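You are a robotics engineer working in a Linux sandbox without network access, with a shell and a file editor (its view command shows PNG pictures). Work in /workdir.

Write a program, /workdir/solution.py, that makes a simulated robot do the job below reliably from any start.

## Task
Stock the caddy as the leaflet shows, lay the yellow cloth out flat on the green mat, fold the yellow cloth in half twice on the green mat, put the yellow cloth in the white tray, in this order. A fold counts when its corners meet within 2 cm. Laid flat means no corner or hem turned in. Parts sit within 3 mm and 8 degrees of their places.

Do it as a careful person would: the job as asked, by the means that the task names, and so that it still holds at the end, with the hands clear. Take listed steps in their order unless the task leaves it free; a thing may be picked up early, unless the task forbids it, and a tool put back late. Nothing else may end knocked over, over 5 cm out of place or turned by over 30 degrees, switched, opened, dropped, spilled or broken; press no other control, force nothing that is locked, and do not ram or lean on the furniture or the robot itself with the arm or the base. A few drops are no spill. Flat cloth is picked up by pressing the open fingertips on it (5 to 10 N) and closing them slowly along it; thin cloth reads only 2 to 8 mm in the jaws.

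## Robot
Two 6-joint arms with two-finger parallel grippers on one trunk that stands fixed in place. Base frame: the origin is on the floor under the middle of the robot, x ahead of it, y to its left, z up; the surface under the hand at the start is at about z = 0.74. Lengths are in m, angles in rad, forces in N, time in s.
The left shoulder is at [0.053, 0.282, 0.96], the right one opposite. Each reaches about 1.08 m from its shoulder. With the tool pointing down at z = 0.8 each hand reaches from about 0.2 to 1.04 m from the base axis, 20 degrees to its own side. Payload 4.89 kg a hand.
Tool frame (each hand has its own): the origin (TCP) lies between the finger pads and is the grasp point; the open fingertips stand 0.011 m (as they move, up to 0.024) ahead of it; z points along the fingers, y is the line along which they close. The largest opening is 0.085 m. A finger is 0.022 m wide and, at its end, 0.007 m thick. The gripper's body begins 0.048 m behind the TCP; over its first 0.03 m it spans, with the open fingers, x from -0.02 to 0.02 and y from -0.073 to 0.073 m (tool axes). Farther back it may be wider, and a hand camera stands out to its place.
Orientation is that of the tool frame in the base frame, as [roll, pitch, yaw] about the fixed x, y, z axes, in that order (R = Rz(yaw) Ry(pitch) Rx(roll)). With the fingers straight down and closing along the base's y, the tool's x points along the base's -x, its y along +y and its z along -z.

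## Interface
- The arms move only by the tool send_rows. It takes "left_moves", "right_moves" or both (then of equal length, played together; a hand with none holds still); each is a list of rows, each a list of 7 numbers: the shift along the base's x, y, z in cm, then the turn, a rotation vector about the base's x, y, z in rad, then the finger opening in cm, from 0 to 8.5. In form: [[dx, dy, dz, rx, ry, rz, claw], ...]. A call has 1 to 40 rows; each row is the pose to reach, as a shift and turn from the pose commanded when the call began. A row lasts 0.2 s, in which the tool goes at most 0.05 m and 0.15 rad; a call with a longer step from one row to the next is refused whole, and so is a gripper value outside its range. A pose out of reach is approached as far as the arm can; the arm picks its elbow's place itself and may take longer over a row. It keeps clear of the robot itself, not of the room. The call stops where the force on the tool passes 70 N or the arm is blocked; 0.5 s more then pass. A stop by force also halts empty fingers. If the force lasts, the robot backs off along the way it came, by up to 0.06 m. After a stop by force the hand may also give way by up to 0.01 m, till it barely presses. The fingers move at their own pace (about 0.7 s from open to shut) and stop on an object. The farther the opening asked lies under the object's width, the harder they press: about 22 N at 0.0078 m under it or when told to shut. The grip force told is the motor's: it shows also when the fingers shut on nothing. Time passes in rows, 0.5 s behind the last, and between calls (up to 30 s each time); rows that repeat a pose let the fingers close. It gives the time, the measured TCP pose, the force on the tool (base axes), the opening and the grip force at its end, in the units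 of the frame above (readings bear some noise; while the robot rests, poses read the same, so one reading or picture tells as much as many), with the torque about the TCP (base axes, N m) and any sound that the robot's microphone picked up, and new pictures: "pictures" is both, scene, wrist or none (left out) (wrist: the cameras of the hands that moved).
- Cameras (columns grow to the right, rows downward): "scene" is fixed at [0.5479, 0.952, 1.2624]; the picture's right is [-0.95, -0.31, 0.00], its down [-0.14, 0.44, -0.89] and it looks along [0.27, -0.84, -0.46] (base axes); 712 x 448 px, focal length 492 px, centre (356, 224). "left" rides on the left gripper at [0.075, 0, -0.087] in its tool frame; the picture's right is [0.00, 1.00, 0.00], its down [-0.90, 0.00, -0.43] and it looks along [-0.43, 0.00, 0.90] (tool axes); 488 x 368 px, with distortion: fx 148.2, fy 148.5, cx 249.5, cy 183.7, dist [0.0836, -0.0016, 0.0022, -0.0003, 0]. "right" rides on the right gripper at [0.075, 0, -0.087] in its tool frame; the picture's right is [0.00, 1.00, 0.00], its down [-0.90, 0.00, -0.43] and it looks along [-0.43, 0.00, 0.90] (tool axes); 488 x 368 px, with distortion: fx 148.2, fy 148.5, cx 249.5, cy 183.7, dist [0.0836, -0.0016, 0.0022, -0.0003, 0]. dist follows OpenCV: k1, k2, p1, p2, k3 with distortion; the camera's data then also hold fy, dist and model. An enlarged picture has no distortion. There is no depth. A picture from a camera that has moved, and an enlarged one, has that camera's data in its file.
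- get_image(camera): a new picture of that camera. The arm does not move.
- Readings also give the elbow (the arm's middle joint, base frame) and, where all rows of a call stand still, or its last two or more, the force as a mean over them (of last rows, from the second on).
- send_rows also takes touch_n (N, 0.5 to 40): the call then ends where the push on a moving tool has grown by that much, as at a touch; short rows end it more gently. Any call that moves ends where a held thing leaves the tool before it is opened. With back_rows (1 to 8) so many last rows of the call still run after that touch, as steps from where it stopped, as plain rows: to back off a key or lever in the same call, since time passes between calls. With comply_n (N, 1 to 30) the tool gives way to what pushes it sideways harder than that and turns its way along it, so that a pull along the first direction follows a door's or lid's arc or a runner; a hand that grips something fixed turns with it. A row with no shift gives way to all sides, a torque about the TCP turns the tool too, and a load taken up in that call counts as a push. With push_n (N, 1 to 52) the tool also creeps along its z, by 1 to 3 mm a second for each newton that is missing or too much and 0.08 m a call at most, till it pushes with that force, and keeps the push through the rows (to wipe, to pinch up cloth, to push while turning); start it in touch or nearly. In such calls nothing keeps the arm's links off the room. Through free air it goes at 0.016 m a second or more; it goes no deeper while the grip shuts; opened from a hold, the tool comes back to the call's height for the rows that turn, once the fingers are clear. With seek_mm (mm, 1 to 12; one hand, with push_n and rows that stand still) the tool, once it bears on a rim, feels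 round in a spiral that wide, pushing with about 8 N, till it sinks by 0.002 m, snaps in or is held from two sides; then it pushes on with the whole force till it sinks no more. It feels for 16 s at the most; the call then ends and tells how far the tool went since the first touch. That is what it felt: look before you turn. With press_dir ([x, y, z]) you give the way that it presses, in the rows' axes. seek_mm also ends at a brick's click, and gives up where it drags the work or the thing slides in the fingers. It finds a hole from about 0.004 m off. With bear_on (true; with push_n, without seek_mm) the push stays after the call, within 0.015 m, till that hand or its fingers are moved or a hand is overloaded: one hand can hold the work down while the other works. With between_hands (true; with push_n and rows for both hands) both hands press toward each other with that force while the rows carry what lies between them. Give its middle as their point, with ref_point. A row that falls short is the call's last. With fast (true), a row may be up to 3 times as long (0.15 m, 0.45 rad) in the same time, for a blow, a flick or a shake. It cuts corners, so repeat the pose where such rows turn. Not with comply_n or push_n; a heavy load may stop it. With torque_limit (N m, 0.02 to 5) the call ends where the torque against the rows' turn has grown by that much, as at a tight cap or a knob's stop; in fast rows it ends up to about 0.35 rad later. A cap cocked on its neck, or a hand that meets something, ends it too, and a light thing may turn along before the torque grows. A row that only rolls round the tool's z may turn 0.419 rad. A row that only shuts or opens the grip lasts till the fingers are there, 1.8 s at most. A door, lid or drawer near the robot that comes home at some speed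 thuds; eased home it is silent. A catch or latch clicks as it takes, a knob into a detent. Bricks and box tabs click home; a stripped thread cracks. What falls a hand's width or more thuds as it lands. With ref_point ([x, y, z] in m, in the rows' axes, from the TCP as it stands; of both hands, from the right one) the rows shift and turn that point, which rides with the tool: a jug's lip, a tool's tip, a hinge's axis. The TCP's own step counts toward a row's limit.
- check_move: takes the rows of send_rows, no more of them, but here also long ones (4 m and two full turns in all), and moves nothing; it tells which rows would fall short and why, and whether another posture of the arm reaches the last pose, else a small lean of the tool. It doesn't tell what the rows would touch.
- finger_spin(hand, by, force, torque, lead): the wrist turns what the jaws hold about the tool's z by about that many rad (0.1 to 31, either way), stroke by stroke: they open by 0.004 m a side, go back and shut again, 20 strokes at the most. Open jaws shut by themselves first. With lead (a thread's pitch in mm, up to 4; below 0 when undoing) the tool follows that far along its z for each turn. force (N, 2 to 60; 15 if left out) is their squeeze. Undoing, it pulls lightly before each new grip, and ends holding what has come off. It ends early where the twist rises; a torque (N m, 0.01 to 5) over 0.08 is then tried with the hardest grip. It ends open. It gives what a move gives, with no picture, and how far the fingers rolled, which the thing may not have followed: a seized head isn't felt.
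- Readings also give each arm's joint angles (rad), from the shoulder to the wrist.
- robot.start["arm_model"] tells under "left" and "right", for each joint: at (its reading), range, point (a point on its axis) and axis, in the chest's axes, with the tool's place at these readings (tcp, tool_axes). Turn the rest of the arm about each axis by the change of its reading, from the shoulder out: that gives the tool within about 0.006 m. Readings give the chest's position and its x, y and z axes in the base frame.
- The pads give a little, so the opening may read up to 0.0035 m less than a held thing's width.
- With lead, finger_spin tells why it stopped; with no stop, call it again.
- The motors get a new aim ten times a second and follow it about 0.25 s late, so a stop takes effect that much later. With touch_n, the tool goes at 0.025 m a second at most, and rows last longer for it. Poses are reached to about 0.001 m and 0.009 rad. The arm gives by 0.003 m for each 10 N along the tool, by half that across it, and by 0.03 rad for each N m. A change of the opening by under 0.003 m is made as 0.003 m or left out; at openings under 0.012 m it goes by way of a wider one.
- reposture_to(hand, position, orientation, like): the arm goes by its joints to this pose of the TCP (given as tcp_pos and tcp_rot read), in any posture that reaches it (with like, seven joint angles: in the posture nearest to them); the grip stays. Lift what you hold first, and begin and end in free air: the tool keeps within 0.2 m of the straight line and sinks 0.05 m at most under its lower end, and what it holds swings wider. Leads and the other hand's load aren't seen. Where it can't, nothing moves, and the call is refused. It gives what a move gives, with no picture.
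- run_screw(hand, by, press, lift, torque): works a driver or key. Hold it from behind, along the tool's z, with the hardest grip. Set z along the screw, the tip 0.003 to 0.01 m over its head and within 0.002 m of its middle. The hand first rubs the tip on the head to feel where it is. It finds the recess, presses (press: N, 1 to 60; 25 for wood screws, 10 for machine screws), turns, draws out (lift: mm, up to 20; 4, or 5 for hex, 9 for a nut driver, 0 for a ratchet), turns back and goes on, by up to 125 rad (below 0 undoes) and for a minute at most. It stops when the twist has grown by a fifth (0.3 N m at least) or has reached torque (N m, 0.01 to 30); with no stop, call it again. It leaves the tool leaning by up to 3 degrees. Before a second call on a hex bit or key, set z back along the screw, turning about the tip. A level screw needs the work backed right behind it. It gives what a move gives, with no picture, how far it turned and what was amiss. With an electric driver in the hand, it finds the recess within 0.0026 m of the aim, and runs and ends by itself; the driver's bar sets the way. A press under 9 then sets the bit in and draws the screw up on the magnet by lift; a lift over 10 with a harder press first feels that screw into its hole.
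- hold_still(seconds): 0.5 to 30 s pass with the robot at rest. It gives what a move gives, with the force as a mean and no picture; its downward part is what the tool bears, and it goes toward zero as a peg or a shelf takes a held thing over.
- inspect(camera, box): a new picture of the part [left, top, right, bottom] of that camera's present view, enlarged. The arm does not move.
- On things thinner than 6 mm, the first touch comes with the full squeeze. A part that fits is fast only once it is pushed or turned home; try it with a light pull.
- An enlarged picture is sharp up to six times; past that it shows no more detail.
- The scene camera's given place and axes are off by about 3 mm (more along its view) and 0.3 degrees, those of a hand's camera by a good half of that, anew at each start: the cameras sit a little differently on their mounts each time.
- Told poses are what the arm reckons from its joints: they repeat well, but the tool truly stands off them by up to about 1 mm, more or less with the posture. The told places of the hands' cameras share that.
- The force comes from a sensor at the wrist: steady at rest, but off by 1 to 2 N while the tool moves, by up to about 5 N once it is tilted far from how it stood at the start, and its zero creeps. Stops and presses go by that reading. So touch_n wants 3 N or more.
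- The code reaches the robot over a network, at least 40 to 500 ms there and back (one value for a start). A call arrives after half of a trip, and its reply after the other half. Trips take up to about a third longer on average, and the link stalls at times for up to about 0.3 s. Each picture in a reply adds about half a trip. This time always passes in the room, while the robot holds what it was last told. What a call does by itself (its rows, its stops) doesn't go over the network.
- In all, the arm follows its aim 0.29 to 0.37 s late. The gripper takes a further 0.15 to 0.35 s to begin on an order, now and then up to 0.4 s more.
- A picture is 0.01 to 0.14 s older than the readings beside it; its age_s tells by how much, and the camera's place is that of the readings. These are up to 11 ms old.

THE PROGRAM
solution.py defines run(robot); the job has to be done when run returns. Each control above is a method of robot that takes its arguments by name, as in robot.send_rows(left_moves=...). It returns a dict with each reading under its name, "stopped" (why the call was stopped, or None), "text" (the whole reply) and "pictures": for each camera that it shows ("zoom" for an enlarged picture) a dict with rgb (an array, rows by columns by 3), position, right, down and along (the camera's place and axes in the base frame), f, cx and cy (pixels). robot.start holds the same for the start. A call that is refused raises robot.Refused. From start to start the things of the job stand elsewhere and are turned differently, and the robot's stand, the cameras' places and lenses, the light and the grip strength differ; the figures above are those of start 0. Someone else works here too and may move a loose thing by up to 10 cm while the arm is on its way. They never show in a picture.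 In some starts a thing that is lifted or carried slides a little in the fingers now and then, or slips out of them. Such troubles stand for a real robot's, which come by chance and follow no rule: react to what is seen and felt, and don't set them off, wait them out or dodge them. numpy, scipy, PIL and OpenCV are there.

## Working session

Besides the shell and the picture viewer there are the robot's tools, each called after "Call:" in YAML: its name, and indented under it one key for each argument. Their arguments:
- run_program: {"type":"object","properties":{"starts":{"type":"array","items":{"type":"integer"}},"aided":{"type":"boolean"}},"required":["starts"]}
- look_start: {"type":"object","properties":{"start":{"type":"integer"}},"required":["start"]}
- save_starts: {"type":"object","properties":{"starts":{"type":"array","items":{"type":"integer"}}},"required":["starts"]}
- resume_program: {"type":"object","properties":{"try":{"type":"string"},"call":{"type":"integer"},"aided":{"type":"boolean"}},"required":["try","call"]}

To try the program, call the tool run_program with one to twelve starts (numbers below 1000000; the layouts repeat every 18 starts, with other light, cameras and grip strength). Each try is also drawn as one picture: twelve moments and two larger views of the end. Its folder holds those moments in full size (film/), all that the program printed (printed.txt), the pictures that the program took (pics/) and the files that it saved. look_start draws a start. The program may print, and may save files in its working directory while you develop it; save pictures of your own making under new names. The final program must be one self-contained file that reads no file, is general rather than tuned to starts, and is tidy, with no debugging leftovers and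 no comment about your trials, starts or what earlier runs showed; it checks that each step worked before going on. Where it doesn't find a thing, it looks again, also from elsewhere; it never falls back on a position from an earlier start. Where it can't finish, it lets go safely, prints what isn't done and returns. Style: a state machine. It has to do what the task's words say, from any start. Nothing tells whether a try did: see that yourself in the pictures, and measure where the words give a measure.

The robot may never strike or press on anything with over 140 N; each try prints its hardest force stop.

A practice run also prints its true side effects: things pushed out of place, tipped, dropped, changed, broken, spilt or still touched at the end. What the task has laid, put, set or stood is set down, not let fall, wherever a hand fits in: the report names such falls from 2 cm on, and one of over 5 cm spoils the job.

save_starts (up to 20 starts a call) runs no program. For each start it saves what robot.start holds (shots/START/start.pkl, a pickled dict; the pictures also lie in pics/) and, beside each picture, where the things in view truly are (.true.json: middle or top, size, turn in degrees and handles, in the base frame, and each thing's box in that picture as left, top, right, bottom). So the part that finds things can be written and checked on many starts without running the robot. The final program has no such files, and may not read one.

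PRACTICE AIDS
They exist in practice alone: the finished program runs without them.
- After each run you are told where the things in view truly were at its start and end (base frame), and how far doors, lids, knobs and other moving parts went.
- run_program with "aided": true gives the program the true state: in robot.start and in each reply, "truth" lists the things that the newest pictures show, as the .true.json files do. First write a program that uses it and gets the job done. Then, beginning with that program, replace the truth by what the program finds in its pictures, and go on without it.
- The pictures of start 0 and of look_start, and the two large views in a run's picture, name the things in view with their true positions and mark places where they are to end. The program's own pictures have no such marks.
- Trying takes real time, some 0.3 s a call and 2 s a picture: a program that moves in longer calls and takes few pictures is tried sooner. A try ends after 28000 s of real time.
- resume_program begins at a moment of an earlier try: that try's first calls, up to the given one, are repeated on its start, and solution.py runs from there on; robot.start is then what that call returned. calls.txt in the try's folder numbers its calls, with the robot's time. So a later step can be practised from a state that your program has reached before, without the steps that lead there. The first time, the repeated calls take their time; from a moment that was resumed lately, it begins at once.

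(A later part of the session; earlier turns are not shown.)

View /workdir/tmp/m.png

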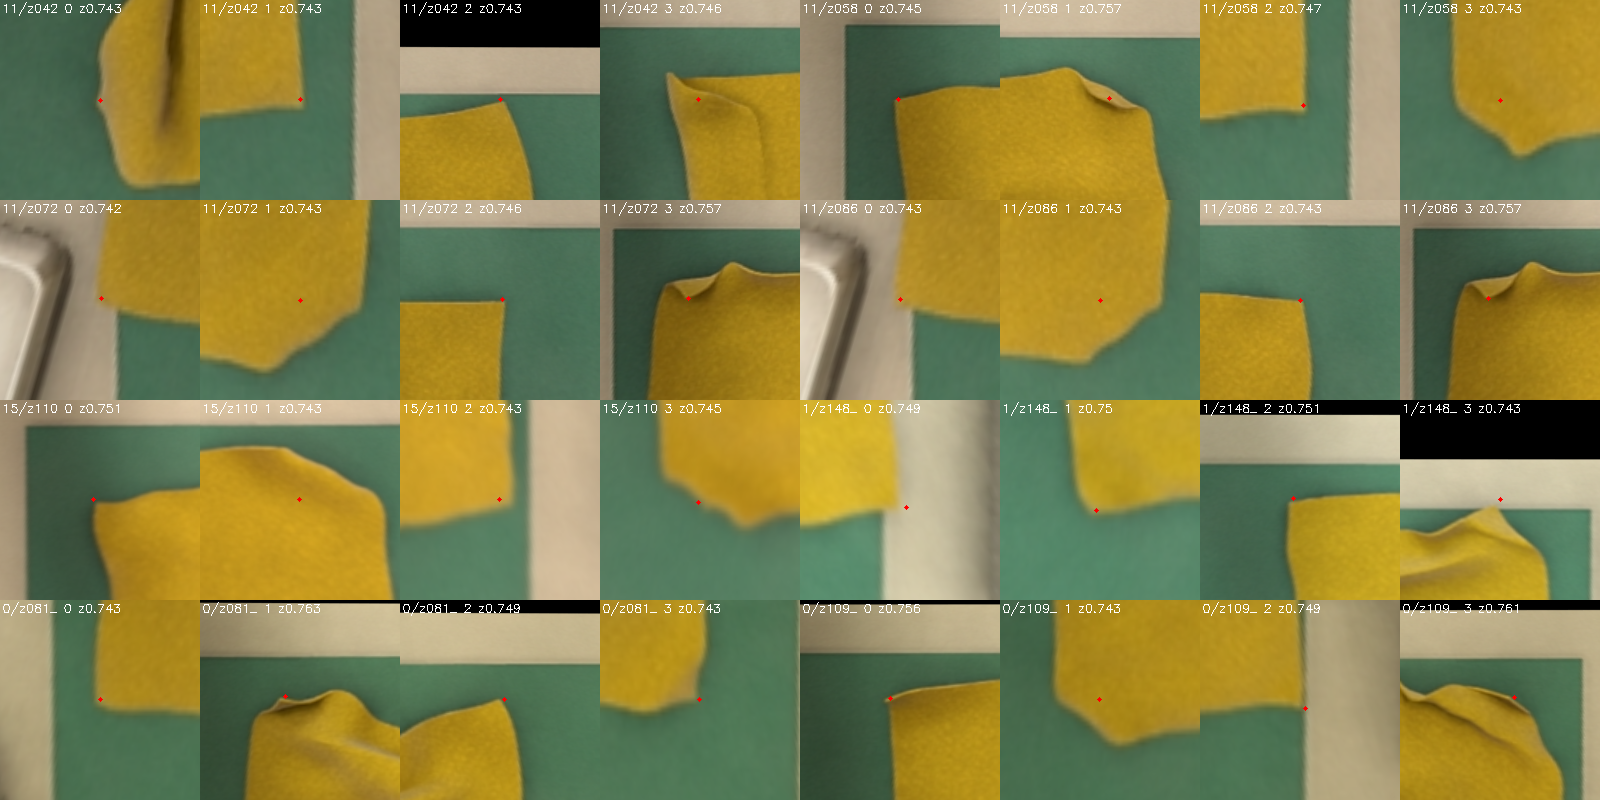

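```bash
cd /workdir && ls -la && cat src/base.py
```

```text
total 84
drwxr-xr-x  8 agent agent  4096 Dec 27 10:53 .
drwxr-xr-x 22 root  root   4096 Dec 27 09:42 ..
-rw-r--r--  1 agent agent   402 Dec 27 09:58 build.py
-rw-r--r--  1 agent agent   766 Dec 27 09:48 mont.py
drwxr-xr-x  2 agent agent  4096 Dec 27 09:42 pics
drwxr-xr-x 28 agent agent  4096 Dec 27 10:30 runs
drwxr-xr-x 20 agent agent  4096 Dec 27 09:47 shots
-rw-r--r--  1 agent agent 24997 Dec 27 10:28 solution.py
drwxr-xr-x  2 agent agent  4096 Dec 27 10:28 src
drwxr-xr-x  3 agent agent  4096 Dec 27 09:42 start0
-rw-r--r--  1 agent agent  1058 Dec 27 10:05 t1.py
-rw-r--r--  1 agent agent   753 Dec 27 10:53 t2.py
drwxr-xr-x  2 agent agent  4096 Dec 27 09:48 tmp
-rw-r--r--  1 agent agent   558 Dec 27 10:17 zs.py
import math
import pickle, time  #dbg

import cv2
import numpy as np
from scipy import ndimage, optimize
from scipy.spatial.transform import Rotation

HANDS = ("left", "right")
TABLE_Z = 0.74
OPEN = 0.085
TIP = 0.0235            # the fingertips stand this far ahead of the TCP when nearly shut
CAMERA_IN_TOOL = np.array([0.075, 0.0, -0.087])
UP = np.array([0.0, 0.0, 1.0])


_log = open("log.txt", "w")  #dbg
def log(*a):  #dbg
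    with np.printoptions(precision=4, suppress=True, linewidth=200):  #dbg
        print(*[round(float(x), 4) if isinstance(x, (float, np.floating)) else x for x in a], file=_log, flush=True)  #dbg
class Failure(Exception):
    """A step could not be done."""


# ---------------------------------------------------------------- geometry

def vec(*values):
    return np.array(values, float)


def at(xy, z):
    return vec(xy[0], xy[1], z)


def length(v):
    return float(np.linalg.norm(v))


def unit(v):
    return np.asarray(v, float) / max(length(v), 1e-9)


def heading(angle):
    return vec(math.cos(angle), math.sin(angle))


def bearing(v):
    return math.atan2(v[1], v[0])


def across(v):
    return vec(-v[1], v[0])


def wrap(angle, period=2 * math.pi):
    return (angle + period / 2) % period - period / 2


def turn(rotvec):
    return Rotation.from_rotvec(np.asarray(rotvec, float)).as_matrix()


def turn_between(a, b):
    return Rotation.from_matrix(b @ a.T).as_rotvec()


def tool(yaw=0.0, pitch=0.0):
    """Fingers down, closing across the heading `yaw` and leaning toward it by `pitch`."""
    return turn([0, 0, yaw]) @ turn([0, -pitch, 0]) @ np.diag([-1.0, 1.0, -1.0])


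def leaned(rot, toward, angle):
    """The orientation `rot` with its fingers swung toward a level direction."""
    return turn(angle * unit(vec(toward[1], -toward[0], 0))) @ rot


# ---------------------------------------------------------------- pictures

class View:
    """A picture with its camera's geometry."""

    def __init__(self, picture):
        self.rgb = picture.get("rgb")
        self.position = vec(*picture["position"])
        self.axes = np.array([picture["right"], picture["down"], picture["along"]], float)
        self.focal = vec(picture["f"], picture.get("fy", picture["f"]))
        self.centre = vec(picture["cx"], picture["cy"])
        self.dist = picture.get("dist")

    def pixels(self, points):
        local = (np.asarray(points, float) - self.position) @ self.axes.T
        xy = local[..., :2] / np.maximum(local[..., 2:], 1e-3)
        if self.dist is not None:
            k1, k2, p1, p2 = self.dist[:4]
            xy = np.clip(xy, -3, 3)
            x, y = xy[..., 0], xy[..., 1]
            r2 = x * x + y * y
            gain = 1 + k1 * r2 + k2 * r2 * r2
            xy = np.stack([x * gain + 2 * p1 * x * y + p2 * (r2 + 2 * x * x),
                           y * gain + p1 * (r2 + 2 * y * y) + 2 * p2 * x * y], -1)
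        return xy * self.focal + self.centre - 0.5

    def rays(self, pixels):
        xy = (np.asarray(pixels, float) + 0.5 - self.centre) / self.focal
        if self.dist is not None:
            xy = cv2.undistortPoints(xy.reshape(-1, 1, 2), np.eye(3), vec(*self.dist)).reshape(xy.shape)
        return np.concatenate([xy, np.ones_like(xy[..., :1])], -1) @ self.axes

    def on_level(self, pixels, z):
        rays = self.rays(pixels)
        return self.position + rays * ((z - self.position[2]) / np.minimum(rays[..., 2:], -1e-3))

    def sample(self, points):
        """Colours at a grid of points; zero where they lie outside the picture."""
        uv = self.pixels(points).astype(np.float32)
        return cv2.remap(self.rgb, uv[..., 0], uv[..., 1], cv2.INTER_LINEAR)


class Chart:
    """A picture redrawn as a plan of one level: rows run along x, columns along y."""

    def __init__(self, view, low, high, z, cell=0.001):
        self.view, self.low, self.cell, self.z = view, vec(*low), cell, z
        xs, ys = (np.arange(a, b, cell) for a, b in zip(low, high))
        self.points = np.stack([*np.meshgrid(xs, ys, indexing="ij"), np.full((len(xs), len(ys)), z)], -1)
        self.rgb = view.sample(self.points)

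    def outline(self, mask):
        """The outer edge of the largest patch of `mask`, as points of the base frame."""
        contours, _ = cv2.findContours(mask.astype(np.uint8), cv2.RETR_EXTERNAL, cv2.CHAIN_APPROX_NONE)
        if not contours:
            return None
        return self.low + max(contours, key=cv2.contourArea)[:, 0, ::-1] * self.cell


# ---------------------------------------------------------------- the robot

class Rig:
    """The robot, moved by absolute poses."""

    UPPER_ARM, FOREARM, WRIST_SIDE, WRIST_LINK, WRIST_TO_TCP = 0.425, 0.392, 0.134, 0.1, 0.242

    def __init__(self, robot):
        self.robot = robot
        self.last = robot.start
        self.grip = {h: min(OPEN, self.width(h)) for h in HANDS}
        chest = vec(*robot.start["chest position"])
        self.shoulder = {h: chest + robot.start["arm_model"][h]["point"][0] for h in HANDS}
        self.lens = {h: View(robot.start["pictures"][h]) for h in HANDS}
        self.mount = {h: self.lens[h].axes @ self.rot(h) for h in HANDS}
        self.scene = View(robot.start["pictures"]["scene"])
        self.calls, self.truth = 0, robot.start.get("truth")  #dbg

    def pos(self, hand):
        return vec(*self.last[hand + "_tcp_pos"])

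    def rot(self, hand):
        return Rotation.from_euler("xyz", self.last[hand + "_tcp_rot"]).as_matrix()

    def width(self, hand):
        return self.last[hand + "_grip_width"]

    def force(self, hand):
        return vec(*self.last[hand + "_contact_force"])

    def posture(self, hand, pos, rot):
        """Shoulder-to-wrist span, the last joint's angle and the wrist's place for a pose."""
        side = -1 if hand == "left" else 1
        centre = pos - self.WRIST_TO_TCP * rot[:, 2] - self.shoulder[hand]
        swing = bearing(centre) - math.asin(side * self.WRIST_SIDE / max(length(centre[:2]), 0.15))
        normal = at(across(heading(swing)), 0)
        link = unit(np.cross(rot[:, 2], normal))
        wrist = centre - self.WRIST_LINK * link - side * self.WRIST_SIDE * normal
        roll = math.atan2(rot[:, 1] @ link, -rot[:, 0] @ link)
        return length(wrist), roll, wrist + self.shoulder[hand]

    def reaches(self, hand, pos, rot):
        span, roll, _ = self.posture(hand, pos, rot)
        return span < self.UPPER_ARM + self.FOREARM - 0.008 and abs(roll) < 2.9

    def within_reach(self, hand, pos, rot):
        """The orientation nearest to `rot`, leaning outward, in which the hand reaches `pos`."""
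        outward = (pos - self.shoulder[hand])[:2]
        for angle in np.arange(0, 1.0, 0.02):
            if self.reaches(hand, pos, leaned(rot, outward, angle)):
                return leaned(rot, outward, angle)
        return rot

    def move(self, step=0.045, swing=0.13, grip_step=1.0, hold=0, **options):
        """Takes left= and right= lists of (position, orientation, opening); None keeps a value."""
        ways = {h: options.pop(h) for h in HANDS if h in options}
        now = {h: (self.pos(h), self.rot(h), self.grip[h]) for h in ways}
        base = dict(now)
        path = {h: [] for h in ways}
        for goals in zip(*ways.values()):
            goal = {h: tuple(a if b is None else b for a, b in zip(now[h], g)) for h, g in zip(ways, goals)}
            spin = {h: turn_between(now[h][1], goal[h][1]) for h in ways}
            count = max(1, *(math.ceil(max(length(goal[h][0] - now[h][0]) / step, length(spin[h]) / swing,
                                           abs(goal[h][2] - now[h][2]) / grip_step) - 1e-6) for h in ways))
            for h in ways:
                (p, r, g), (p1, _, g1) = now[h], goal[h]
                path[h] += [(p + t * (p1 - p), turn(t * spin[h]) @ r, g + t * (g1 - g))
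                            for t in np.arange(1, count + 1) / count]
            now = goal
        for h in ways:
            path[h] += path[h][-1:] * hold
        for first in range(0, len(path[next(iter(ways))]), 40):
            rows = {}
            for h in ways:
                part = path[h][first:first + 40]
                rows[h + "_moves"] = [[*map(float, 100 * (p - base[h][0])), *map(float, turn_between(base[h][1], r)),
                                       float(np.clip(100 * g, 0, 100 * OPEN))] for p, r, g in part]
                base[h], self.grip[h] = part[-1], part[-1][2]
            self.last = self.robot.send_rows(**rows, **options)
            self.note(ways)  #dbg
            if self.last["stopped"]:
                break
        return self.last["stopped"]

    def note(self, hands):  #dbg
        self.calls += 1; L = self.last  #dbg
        extra = [l[:150] for l in L["text"].split("\n") if not l.startswith(("left_", "right_", "chest", "time", "left joints", "right joints"))]  #dbg
        log(f"  #{self.calls} t={L['time']}", *[f"{h[0]}:{L[h+'_tcp_pos']} F{L[h+'_contact_force']} w{L[h+'_grip_width']} g{L[h+'_finger_force']}" for h in hands], *extra)  #dbg
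    def camera(self, hand, pos=None, rot=None):
        """The hand's camera, without a picture, at the present or a given pose."""
        pos, rot = (self.pos(hand), self.rot(hand)) if pos is None else (pos, rot)
        lens, axes = self.lens[hand], self.mount[hand] @ rot.T
        return View(dict(position=pos + rot @ CAMERA_IN_TOOL, right=axes[0], down=axes[1], along=axes[2],
                         f=lens.focal[0], fy=lens.focal[1], cx=lens.centre[0], cy=lens.centre[1], dist=lens.dist))

    def zoom(self, camera, points, tag=""):
        """An enlarged picture that holds the given points."""
        view = self.scene if camera == "scene" else self.camera(camera)
        size = vec(*(self.scene if camera == "scene" else self.lens[camera]).rgb.shape[1::-1])
        uv = np.clip(view.pixels(points).reshape(-1, 2), 0, size)
        middle = (uv.min(0) + uv.max(0)) / 2
        half = size / 2 * np.clip((np.ptp(uv, axis=0) / size).max(), 1 / 6, 1)
        middle = np.clip(middle, half, size - half)
        reply = self.robot.inspect(camera=camera, box=[int(round(v)) for v in (*(middle - half), *(middle + half))])
        self.calls += 1; self.truth = reply.get("truth")  #dbg
        pickle.dump(dict(pic=reply["pictures"]["zoom"], truth=self.truth, camera=camera, last={k: v for k, v in self.last.items() if k not in ("pictures", "truth")}), open(f"z{self.calls:03d}_{tag}.pkl", "wb"))  #dbg
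        log(f"  #{self.calls} zoom {camera} {tag}")  #dbg
        return View(reply["pictures"]["zoom"])


def box_points(low, high, *levels):
    return np.array([(x, y, z) for x in (low[0], high[0]) for y in (low[1], high[1]) for z in levels])
def true_thing(rig, name):  #dbg
    return next((t for t in rig.truth or [] if t["name"] == name), None)  #dbg
```

```bash
cd /workdir && cat src/cl3.py && cat src/exp5.py && cat build.py mont.py zs.py t2.py
```

```text
SIDE=0.275
MAT_Z=0.742
def cloth_mask(rgb):
    f = rgb.astype(np.float32) + 4
    yellow, red = np.log(f[..., 1] / f[..., 2]), np.log(f[..., 0] / f[..., 1])
    plain = (f[..., 1] > 70) & (yellow < 0.5) & (red > -0.15)
    bench = np.median(yellow[plain]) if plain.sum() > 200 else 0.2
    return ndimage.binary_fill_holes(ndimage.binary_opening((yellow > bench + 0.3) & (red > -0.1) & (red < 0.5) & (f[..., 1] > 25), iterations=1))

def resample(outline, step=0.001):
    closed = ndimage.gaussian_filter1d(outline, 1.0, axis=0, mode="wrap")
    closed = np.vstack([closed, closed[:1]])
    run = np.r_[0, np.cumsum(np.linalg.norm(np.diff(closed, axis=0), axis=1))]
    marks = np.arange(0, run[-1], step)
    points = np.stack([np.interp(marks, run, closed[:, k]) for k in (0, 1)], 1)
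    area = np.sum(points[:, 0] * np.roll(points[:, 1], -1) - points[:, 1] * np.roll(points[:, 0], -1))
    return points if area > 0 else points[::-1]

def fit_line(points):
    middle = points.mean(0)
    direction = np.linalg.svd(points - middle, full_matrices=False)[2][0]
    direction *= np.sign(direction @ (points[-1] - points[0]))
    return middle, direction, float(np.sqrt(np.mean(((points - middle) @ across(direction)) ** 2)))

class Corner:
    def __init__(self, outline, index):
        self.index = index
        (p, a, ra), (q, b, rb) = (fit_line(outline[(index + s * np.arange(5, 32)) % len(outline)]) for s in (1, -1))
        self.hems = a, b
        self.angle = math.acos(np.clip(a @ b, -1, 1))
        self.inward = unit(a + b)
        sine = a @ across(b)
        self.tip = p + a * ((q - p) @ across(b)) / sine if abs(sine) > 0.3 else outline[index]
        self.blunt = float(np.linalg.norm(outline - self.tip, axis=1).min())
        self.flaw = abs(self.angle - math.pi / 2) / 0.15 + self.blunt / 0.0015 + (ra + rb) / 0.0006
    def __repr__(s): return f"C({s.tip.round(3)} a{math.degrees(s.angle):.0f} b{s.blunt*1000:.1f} f{s.flaw:.1f})"

def find_corners(outline):
    ahead, behind = np.roll(outline, -15, 0) - outline, np.roll(outline, 15, 0) - outline
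    angle = np.arctan2(ahead[:, 0] * behind[:, 1] - ahead[:, 1] * behind[:, 0], (ahead * behind).sum(1)) % (2 * math.pi)
    peaks = (angle == ndimage.minimum_filter1d(angle, 31, mode="wrap")) & (angle < 2.4)
    return [Corner(outline, i) for i in np.flatnonzero(peaks)]

def ctruth(g):
    c=true_thing(g,'yellow cloth')
    if c: log('   cloth',c['own_corners'],c['lies_open'],c['top_z'])
    return c

class Cloth:
    def __init__(self, rig):
        self.rig = rig
    def pose(self, hand, pos, rot, opening=None):
        return pos, self.rig.within_reach(hand, pos, rot), opening
    def park(self, hand):
        s = 1 if hand == "left" else -1
        return vec(0.55, s * 0.34, 1.03), tool(), OPEN
    def look(self, hand, low, high, tag, pos=None):
        rig = self.rig
        middle = (vec(*low) + vec(*high)) / 2
        pos = at(middle + vec(-0.05, 0), 1.03) if pos is None else pos
        rig.move(**{hand: [self.pose(hand, pos, tool(0, 0.2), OPEN)]})
        chart = Chart(rig.zoom(hand, box_points(low, high, MAT_Z), tag), low, high, 0.745)
        self.truth = ctruth(rig)
        return resample(chart.outline(cloth_mask(chart.rgb)))
    def pinch_pose(self, hand, point, direction, near=0.0):
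        yaw = near + wrap(bearing(direction) - math.pi / 2 - near, math.pi)
        sign = np.sign(heading(yaw) @ (point - self.rig.shoulder[hand][:2]))
        for pitch in np.arange(0, 0.7, 0.03):
            rot = tool(yaw, sign * pitch)
            pos = at(point + sign * heading(yaw) * min(0.006, 0.04 * pitch), MAT_Z + 0.001 + 0.011 * math.sin(pitch)) - TIP * rot[:, 2]
            if self.rig.reaches(hand, pos + 0.03 * UP, rot):
                log('pinch',hand,point,'yaw',yaw,'pitch',sign*pitch)
                return pos, rot
        raise Failure("out of reach")
    def pinch(self, var, **poses):
        rig = self.rig
        opening,force,mode=var['open'],var['force'],var['mode']
        rig.move(**{h: [self.pose(h, p + 0.06 * UP, r, opening), (p + 0.03 * UP, r, None), (p + 0.006 * UP, r, None)] for h, (p, r) in poses.items()})
        press=dict(push_n=force, press_dir=[0, 0, -1])
        t0=rig.last['time']
        def go(ws,**k): rig.move(**{h:[(None,None,w) for w in ws] for h in poses},**press,**k)
        if mode=='calls':
            go([opening]*5)
            for f in (0.6,0.3,0): go([opening*f]*2,grip_step=0.009)
        elif mode=='fine':
            go([opening]*5); go([0,0],grip_step=0.004)
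        elif mode=='holds':
            ws=[opening]*7
            for w in np.linspace(opening,0,round(opening/0.007)+1)[1:]: ws+=[w]*3
            go(ws)
        elif mode=='once':
            go([opening]*5); go([0,0,0])
        t1=rig.last['time']
        w0={h:rig.width(h) for h in poses}
        rig.move(**{h:[self.pose(h,rig.pos(h)+0.025*UP,rig.rot(h))] for h in poses},step=0.013)
        ok={h:rig.width(h)>0.0008 for h in poses}
        for h in poses: log('PINCH',var['name'],self.what,h,round(t1-t0,1),w0[h],rig.width(h),rig.last[h+'_finger_force'],'OK' if ok[h] else 'MISS')
        return ok
    def tip(self, hand):
        return self.rig.pos(hand) + TIP * self.rig.rot(hand)[:, 2]
    def carry(self, ways, rots, **options):
        """ways: per hand list of fingertip places"""
        out = {}
        for h in ways:
            out[h] = []
            for i,p in enumerate(ways[h]):
                r0 = rots[h][i] if isinstance(rots[h],list) else rots[h]
                r = self.rig.within_reach(h, p - TIP * r0[:, 2], r0)
                out[h].append((p - TIP * r[:, 2], r, None))
        stop=self.rig.move(**out, **options)
        if stop: raise Failure(stop)
    def pair(self, marks, span, y, rots, **options):
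        self.carry({h: [vec(x, y + s * span / 2, z) for x, z in marks] for h, s in (("left", 1), ("right", -1))}, rots, **options)
    def release(self, hands, away, opening=0.03):
        rig = self.rig
        rig.move(**{h: [(None, None, opening)] for h in hands}, hold=1)
        rig.move(**{h: [self.pose(h, rig.pos(h) + vec(*away[h], 0.05), rig.rot(h))] for h in hands})
    def level(self,h):
        y=self.rig.rot(h)[:,1]
        return bearing(y)-math.pi/2

    def corner_pose(self,h,c,var,near=0.0):
        return self.pinch_pose(h,c.tip+c.inward*var['inset'],c.inward,near)
    def flatten(self,mat,low,high):
        rig=self.rig
        rig.move(left=[self.park('left')])
        o=self.look('right',low,high,'heap')
        cs=find_corners(o); log(cs)
        c=min(cs,key=lambda c:c.flaw)
        self.what='A'
        if not self.pinch(SAFE,right=self.corner_pose('right',c,SAFE))['right']: raise Failure('A')
        x0=mat[0]-0.06; yC=mat[1]+0.13
        p=self.tip('right')
        self.carry({'right':[at(p,0.95),at(p,1.13),vec(x0,yC,1.13)]},{'right':[rig.rot('right'),rig.rot('right'),tool()]},hold=3)
        self.carry({'right':[vec(x0,yC-0.43*t,1.13-0.375*min(1,t*1.05)) for t in np.linspace(0,1,6)[1:]]},{'right':tool()},step=0.035)
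        A=self.tip('right')[:2]
        o=self.look('left',(x0-0.2,A[1]+0.03),(x0+0.2,A[1]+0.46),'kite',vec(x0-0.05,A[1]+0.36,1.0))
        dist=np.linalg.norm(o-A,axis=1); i=dist.argmax(); C=o[i]; ax=unit(C-A)
        log('A',A,'C',C,dist.max())
        best=[]
        for s in (1,-1):
            n=40
            while n<150 and fit_line(o[(i+s*np.arange(12,n+5))%len(o)])[2]<0.002: n+=5
            n=max(n,95)
            seg=o[(i+s*np.arange(10,n))%len(o)]
            P=seg[-18]; lat=(P-A)@across(ax)
            best.append((n+100*abs(lat),P,fit_line(seg[-30:-5])[1],lat))
        log(best)
        _,P,e,lat=max(best,key=lambda b:b[0])
        n=across(e); n=n*np.sign(n@(A-P))
        self.what='P'
        if not self.pinch(SAFE,left=self.pinch_pose('left',P+n*0.02,n))['left']: raise Failure('P')
        Pp=self.tip('left')[:2]; span=length(Pp-A)
        rl=tool(self.level('left')+wrap(math.pi/2-bearing(Pp-A)))
        rots={'left':rl,'right':tool()}
        y=mat[1]-0.02
        self.pair([(x0,0.82)],span-0.01,(A[1]+Pp[1])/2,rots)
        xs=mat[0]-0.20
        self.pair([(x0,0.95),(xs,1.0)],span,y,rots,hold=2)
        self.pair([(xs+0.31*t,1.0-0.245*min(1,t*1.15)) for t in np.linspace(0,1,6)[1:]],span,y,rots,step=0.035)
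        self.release(['left'],{'left':(0.0,0.02)})
        A=self.tip('right')[:2]
        self.what='B'
        for k in range(3):
            o=self.look('left',(A[0]-0.32,A[1]-0.03),(A[0]+0.04,A[1]+0.40),'tri',vec(A[0]-0.14,A[1]+0.26,1.0))
            cs=find_corners(o); log(cs,[round(length(c.tip-A),3) for c in cs])
            B=min(cs,key=lambda c:c.tip[0])
            var=next_var()
            if self.pinch(var,left=self.corner_pose('left',B,var,near=-0.5))['left']: break
        else: raise Failure('B')
        Pp=self.tip('left')[:2]; log('span',length(Pp-A))
        span=SIDE-(var['inset']+SAFE['inset'])*0.707-0.01
        spin=wrap(math.pi/2-bearing(Pp-A))
        yl=self.level('left')+spin
        yl2=yl+wrap(math.pi/2-yl,math.pi)
        yr=math.pi/2*np.sign(lat)
        log('yaws',yl,yl2,yr)
        mid=(A+Pp)/2
        self.carry({'left':[at(Pp,0.80)],'right':[at(A,0.80)]},{h:rig.rot(h) for h in HANDS})
        self.pair([(mid[0],0.92)],span-0.02,mid[1],{'left':tool(yl),'right':tool(yr/2)})
        self.lay(mat,span,{'left':tool(yl2),'right':tool(yr)})
    def relay(self,mat,q):
        rig=self.rig
        far={'left':q[1,1],'right':q[1,-1]}
        var=next_var(); self.what='far'
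        ok=self.pinch(var,**{h:self.corner_pose(h,c,var) for h,c in far.items()})
        if not all(ok.values()):
            rig.move(**{h:[(rig.pos(h)-0.015*UP,None,None)] for h in HANDS})
            self.release(HANDS,{h:(0,0) for h in HANDS}); return
        span=length(self.tip('left')-self.tip('right'))+PAR['stretch']; log('span',span)
        rots={'left':tool(-math.pi/2),'right':tool(math.pi/2)}
        self.pair([(mat[0]+0.04,0.86)],span,mat[1],rots)
        self.lay(mat,span,rots)
    def lay(self,mat,span,rots):
        rig=self.rig
        self.pair([(mat[0]-0.02,1.05)],span,mat[1],rots,hold=2)
        if PAR.get('probe'):
            for e in (0.01,0.02): self.pair([(mat[0]-0.02,1.05)],span+e,mat[1],rots,hold=2)
        rig.zoom('scene',box_points((mat[0]-0.1,mat[1]-0.2),(mat[0]+0.1,mat[1]+0.2),0.74,1.1),'hang2'); ctruth(rig)
        rots={h:leaned(r,(1,0),0.45) for h,r in rots.items()}
        xs=mat[0]+0.165; xe=mat[0]-0.15
        self.pair([(xs,1.025)],span,mat[1],rots,hold=2)
        self.pair([(xs+(xe-xs)*t,1.025-0.272*min(1,t*1.1)) for t in np.linspace(0,1,6)[1:]],span,mat[1],rots,step=0.035)
        self.release(HANDS,{'left':(-0.03,0.01),'right':(-0.03,-0.01)})
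    def survey(self,mat,tag):
        rig=self.rig
        rig.move(left=[self.park('left')],right=[self.pose('right',vec(mat[0]-0.07,mat[1]-0.06,1.0),tool(0,0.2),OPEN)])
        o=self.look('right',mat-0.21,mat+0.21,tag)
        cs=find_corners(o); log(tag,cs,'area',cv2.contourArea((o*1000).astype(np.float32)))
        return o,cs
    def quad(self,o,cs):
        m=o.mean(0)
        return {k:max(cs,key=lambda c:(c.tip-m)@vec(*k)) for k in ((1,1),(1,-1),(-1,1),(-1,-1))}
    def fold1(self,mat,q):
        rig=self.rig; ins=PAR['inset']
        far={'left':q[1,1],'right':q[1,-1]}; near={'left':q[-1,1],'right':q[-1,-1]}
        self.pinch(**{h:self.pinch_pose(h,c.tip+c.inward*ins,c.inward) for h,c in far.items()})
        ways={};rots={}
        for h,s in (('left',1),('right',-1)):
            a=self.tip(h)[:2]; b=near[h].tip+near[h].inward*ins+vec(PAR['short'],0)
            ts=np.linspace(0,1,11)[1:]
            ways[h]=[at(a+(b-a)*(1-math.cos(math.pi*t))/2,0.745+0.012*t+PAR['arc']*math.sin(math.pi*t)) for t in ts]
            r0=rig.rot(h); r1=leaned(tool(-s*math.pi/2),(1,0),PAR['lean'])
            rv=turn_between(r0,r1)
            rots[h]=[turn(rv*min(1,t*1.3))@r0 for t in ts]
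        self.carry(ways,rots,step=0.025,hold=2)
        rig.zoom('scene',box_points(mat-0.17,mat+0.17,0.74,0.8),'f1held'); ctruth(rig)
        self.release(HANDS,{'left':(-0.03,0.0),'right':(-0.03,0.0)})
    def fold2(self,mat,q):
        rig=self.rig; ins=PAR['inset2']
        a=(q[1,1].tip+q[-1,1].tip)/2; b=(q[1,-1].tip+q[-1,-1].tip)/2; d=unit(b-a)
        a=a+d*ins; b=b-d*(ins+PAR['short'])
        self.pinch(opening=PAR['open2'],right=self.pinch_pose('right',a,d))
        ts=np.linspace(0,1,11)[1:]
        r0=rig.rot('right'); r1=leaned(tool(self.level('right')),-d,PAR['lean']); rv=turn_between(r0,r1)
        self.carry({'right':[at(a+(b-a)*(1-math.cos(math.pi*t))/2,0.745+0.016*t+PAR['arc']*math.sin(math.pi*t)) for t in ts]},{'right':[turn(rv*t)@r0 for t in ts]},step=0.025,hold=2)
        rig.zoom('scene',box_points(mat-0.17,mat+0.17,0.74,0.8),'f2held'); ctruth(rig)
        self.release(['right'],{'right':d*0.03})

PAR=dict(probe=False,stretch=0.0)
def mk(name,o,i,f,m): return dict(name=name,open=o/1000,inset=i/1000,force=f,mode=m)
SAFE=mk('safe',35,21,9,'calls')
VARS=[mk('c35_21_9',35,21,9,'calls'),mk('f35_21_9',35,21,9,'fine'),mk('h35_21_9',35,21,9,'holds'),mk('o35_21_9',35,21,9,'once'),
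      mk('c45_20_9',45,20,9,'calls'),mk('c50_32_10',50,32,10,'calls'),mk('c35_21_5',35,21,5,'calls'),mk('f50_28_10',50,28,10,'fine')]
K=[0]
def next_var():
    K[0]+=1
    return VARS[K[0]%len(VARS)]
def run(robot):
    g=Rig(robot); w=Cloth(g)
    K[0]=int(round(robot.start['left_tcp_pos'][0]*1e4))
    g.move(right=[(vec(0.68,-0.2,1.03),tool(0,0.2),OPEN)],pictures='wrist'); g.truth=g.last['truth']
    mat=vec(*true_thing(g,'green mat')['top'])[:2]
    box=((0.55,mat[1]-0.55),(0.98,mat[1]-0.12))
    state='heap'
    while g.last['time']<330:
        try:
            if state=='heap': w.flatten(mat,*box)
            else: w.relay(mat,q)
        except Failure as e:
            log('FAIL',e)
            w.release(HANDS,{h:(0,0) for h in HANDS})
        except Exception as e:
            import traceback; log(traceback.format_exc()); print(e); return
        o,cs=w.survey(mat,'flat')
        box=(o.min(0)-0.08,o.max(0)+0.08)
        q=w.quad(o,cs)
        state='flat' if 0.25<length(q[1,1].tip-q[1,-1].tip)<0.29 and abs(q[1,1].tip[0]-q[1,-1].tip[0])<0.08 else 'heap'
import sys,re
final='--final' in sys.argv
parts=[a for a in sys.argv[1:] if not a.startswith('--')]
txt='\n\n'.join(open(f'src/{p}.py').read() for p in parts)
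if final:
    txt='\n'.join(l for l in txt.split('\n') if not l.rstrip().endswith('#dbg'))
    txt=re.sub(r'\n{4,}','\n\n\n',txt)
open('solution.py','w').write(txt)
compile(txt,'solution.py','exec')
print('built',len(txt.split('\n')),'lines')
import sys,cv2,numpy as np
def mont(files,out,cols=2,scale=1.0,label=True):
    ims=[]
    for f in files:
        im=cv2.imread(f) if isinstance(f,str) else f
        im=cv2.resize(im,None,fx=scale,fy=scale,interpolation=cv2.INTER_CUBIC if scale>1 else cv2.INTER_AREA)
        if label and isinstance(f,str): cv2.putText(im,f.split('/')[-1][:-4],(4,14),0,0.5,(0,0,255),1)
        ims.append(im)
    h=max(i.shape[0] for i in ims); w=max(i.shape[1] for i in ims)
    rows=(len(ims)+cols-1)//cols
    M=np.zeros((rows*h,cols*w,3),np.uint8)
    for k,im in enumerate(ims):
        M[k//cols*h:k//cols*h+im.shape[0],k%cols*w:k%cols*w+im.shape[1]]=im
    cv2.imwrite(out,M)
if __name__=='__main__':
    mont(sys.argv[4:],sys.argv[1],int(sys.argv[2]),float(sys.argv[3]))
# montage of dumped zooms: zs.py out cols scale glob...
import sys,glob,pickle,cv2,numpy as np
from mont import mont
ims=[]
for g in [0]:
    for f in sorted(set(sum([glob.glob(x) for x in sys.argv[4:]],[])),key=lambda f:(int(f.split('start')[1].split('/')[0].split('_')[0]),f)):
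        d=pickle.load(open(f,'rb')); im=d['pic']['rgb'][:,:,::-1].copy()
        if im.shape[1]>500: im=im[38:410,112:600].copy()
        cv2.putText(im,f.split('start')[1][:-4],(4,22),0,0.8,(0,0,255),2); ims.append(im)
mont(ims,sys.argv[1],int(sys.argv[2]),float(sys.argv[3]))
import pickle,glob,numpy as np,cv2,json,sys
from mont import mont
exec(open('src/base.py').read().replace('open("log.txt", "w")','open("/dev/null","w")'))
ims=[]
for f in sys.argv[1:]:
    d=pickle.load(open(glob.glob(f)[0],'rb'))
    c=[t for t in d['truth'] if t['name']=='yellow cloth'][0]
    v=View(d['pic'])
    row=[]
    for k,p in enumerate(c['own_corners']):
        p=np.array(p)
        ch=Chart(v,p[:2]-0.05,p[:2]+0.05,0.743,0.0005)
        im=ch.rgb[:200,:200,::-1].copy()
        q=(v.on_level(v.pixels(p),0.743)[:2]-ch.low)/ch.cell
        cv2.circle(im,(int(q[1]),int(q[0])),2,(0,0,255),-1)
        cv2.putText(im,f"{f.split('start')[1][:7]} {k} z{p[2]}",(2,12),0,0.4,(255,255,255),1)
        ims.append(im)
mont(ims,'tmp/m.png',8,1.0)
```

```bash
cd /workdir && python3 -c "
import json,glob
f=sorted(glob.glob('shots/0/pics/*scene*.true.json'))[0]
d=json.load(open(f))
print(type(d))
for t in (d if isinstance(d,list) else d['things']): print(t)
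"; ls runs; ls runs/007_start11 | head -50
```

```text
<class 'dict'>
{'name': 'air blower', 'centre': [0.714, 0.305, 0.802], 'size': [0.052, 0.052, 0.125], 'yaw': -87.0, 'tilt': 0, 'foot_top_z': [0.74, 0.865], 'box': [365, 253, 397, 324]}
{'name': 'acetone dropper', 'centre': [0.736, 0.206, 0.785], 'size': [0.032, 0.032, 0.09], 'yaw': 82.0, 'tilt': 0, 'foot_top_z': [0.74, 0.83], 'box': [374, 240, 392, 276]}
{'name': 'alcohol dropper', 'centre': [0.827, 0.185, 0.785], 'size': [0.032, 0.032, 0.09], 'yaw': 103.0, 'tilt': 0, 'foot_top_z': [0.74, 0.83], 'box': [331, 228, 348, 273]}
{'name': 'swab tube', 'centre': [0.786, 0.275, 0.787], 'size': [0.027, 0.027, 0.095], 'yaw': 131.0, 'tilt': 0, 'foot_top_z': [0.74, 0.835], 'box': [337, 250, 353, 303]}
{'name': 'inspection loupe', 'centre': [0.674, 0.237, 0.763], 'size': [0.04, 0.04, 0.046], 'yaw': -80.0, 'tilt': 0, 'foot_top_z': [0.74, 0.786], 'box': [401, 272, 425, 305]}
{'name': 'lens tissue pack', 'centre': [0.709, 0.521, 0.771], 'size': [0.07, 0.02, 0.062], 'yaw': 114.0, 'tilt': 0, 'foot_top_z': [0.74, 0.802], 'box': [330, 362, 351, 441]}
{'name': 'finger cot tub', 'centre': [0.777, 0.381, 0.765], 'size': [0.032, 0.032, 0.05], 'yaw': -3.0, 'tilt': 0, 'foot_top_z': [0.74, 0.79], 'box': [318, 307, 339, 345]}
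{'name': 'lens brush', 'centre': [0.696, 0.436, 0.786], 'size': [0.021, 0.021, 0.092], 'yaw': -100.0, 'tilt': 0, 'foot_top_z': [0.74, 0.832], 'box': [361, 321, 376, 379]}
{'name': 'yellow cloth', 'centre': [0.731, -0.386, 0.759], 'corners': [[0.683, -0.299, 0.743], [0.627, -0.472, 0.741], [0.72, -0.513, 0.747], [0.829, -0.4, 0.756]], 'top_z': 0.799, 'own_corners': [[0.697, -0.3, 0.741], [0.743, -0.351, 0.741], [0.735, -0.356, 0.778], [0.627, -0.472, 0.741]], 'lies_open': 0.29, 'box': [405, 150, 477, 185]}
{'name': 'green mat', 'top': [0.82, -0.02, 0.742], 'size': [0.37, 0.38], 'yaw': -90.0}
{'name': 'white tray', 'top': [0.999, -0.338, 0.744], 'size': [0.21, 0.21], 'yaw': -70.0}
{'name': 'white tray', 'centre': [0.999, -0.338, 0.752], 'size': [0.22, 0.22, 0.025], 'yaw': -70.0, 'tilt': 0, 'foot_top_z': [0.74, 0.765], 'box': [304, 147, 384, 182]}
{'name': 'cleaning caddy', 'centre': [0.89, 0.34, 0.754], 'size': [0.245, 0.13, 0.028], 'yaw': -90.0, 'tilt': 0, 'foot_top_z': [0.74, 0.768], 'box': [200, 255, 336, 366]}
002_start0
003_start0
003_start1
003_start2
003_start3
004_start0
004_start2
004_start4
004_start6
004_start8
004_start9
005_start0
005_start10
005_start2
005_start4
005_start6
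005_start9
006_start4
007_start0
007_start1
007_start11
007_start12
007_start15
007_start4
007_start6
007_start9
calls.txt
film
film.png
log.txt
pics
printed.txt
solution.py
z004_heap.pkl
z014_kite.pkl
z027_tri.pkl
z035_hang2.pkl
z042_flat.pkl
z051_hang2.pkl
z058_flat.pkl
z065_hang2.pkl
z072_flat.pkl
z075_heap.pkl
z086_flat.pkl
z089_heap.pkl
z100_flat.pkl
z103_heap.pkl
z114_flat.pkl
z117_heap.pkl
z128_flat.pkl
z131_heap.pkl
z141_kite.pkl
z154_tri.pkl
z161_hang2.pkl
z168_flat.pkl
```

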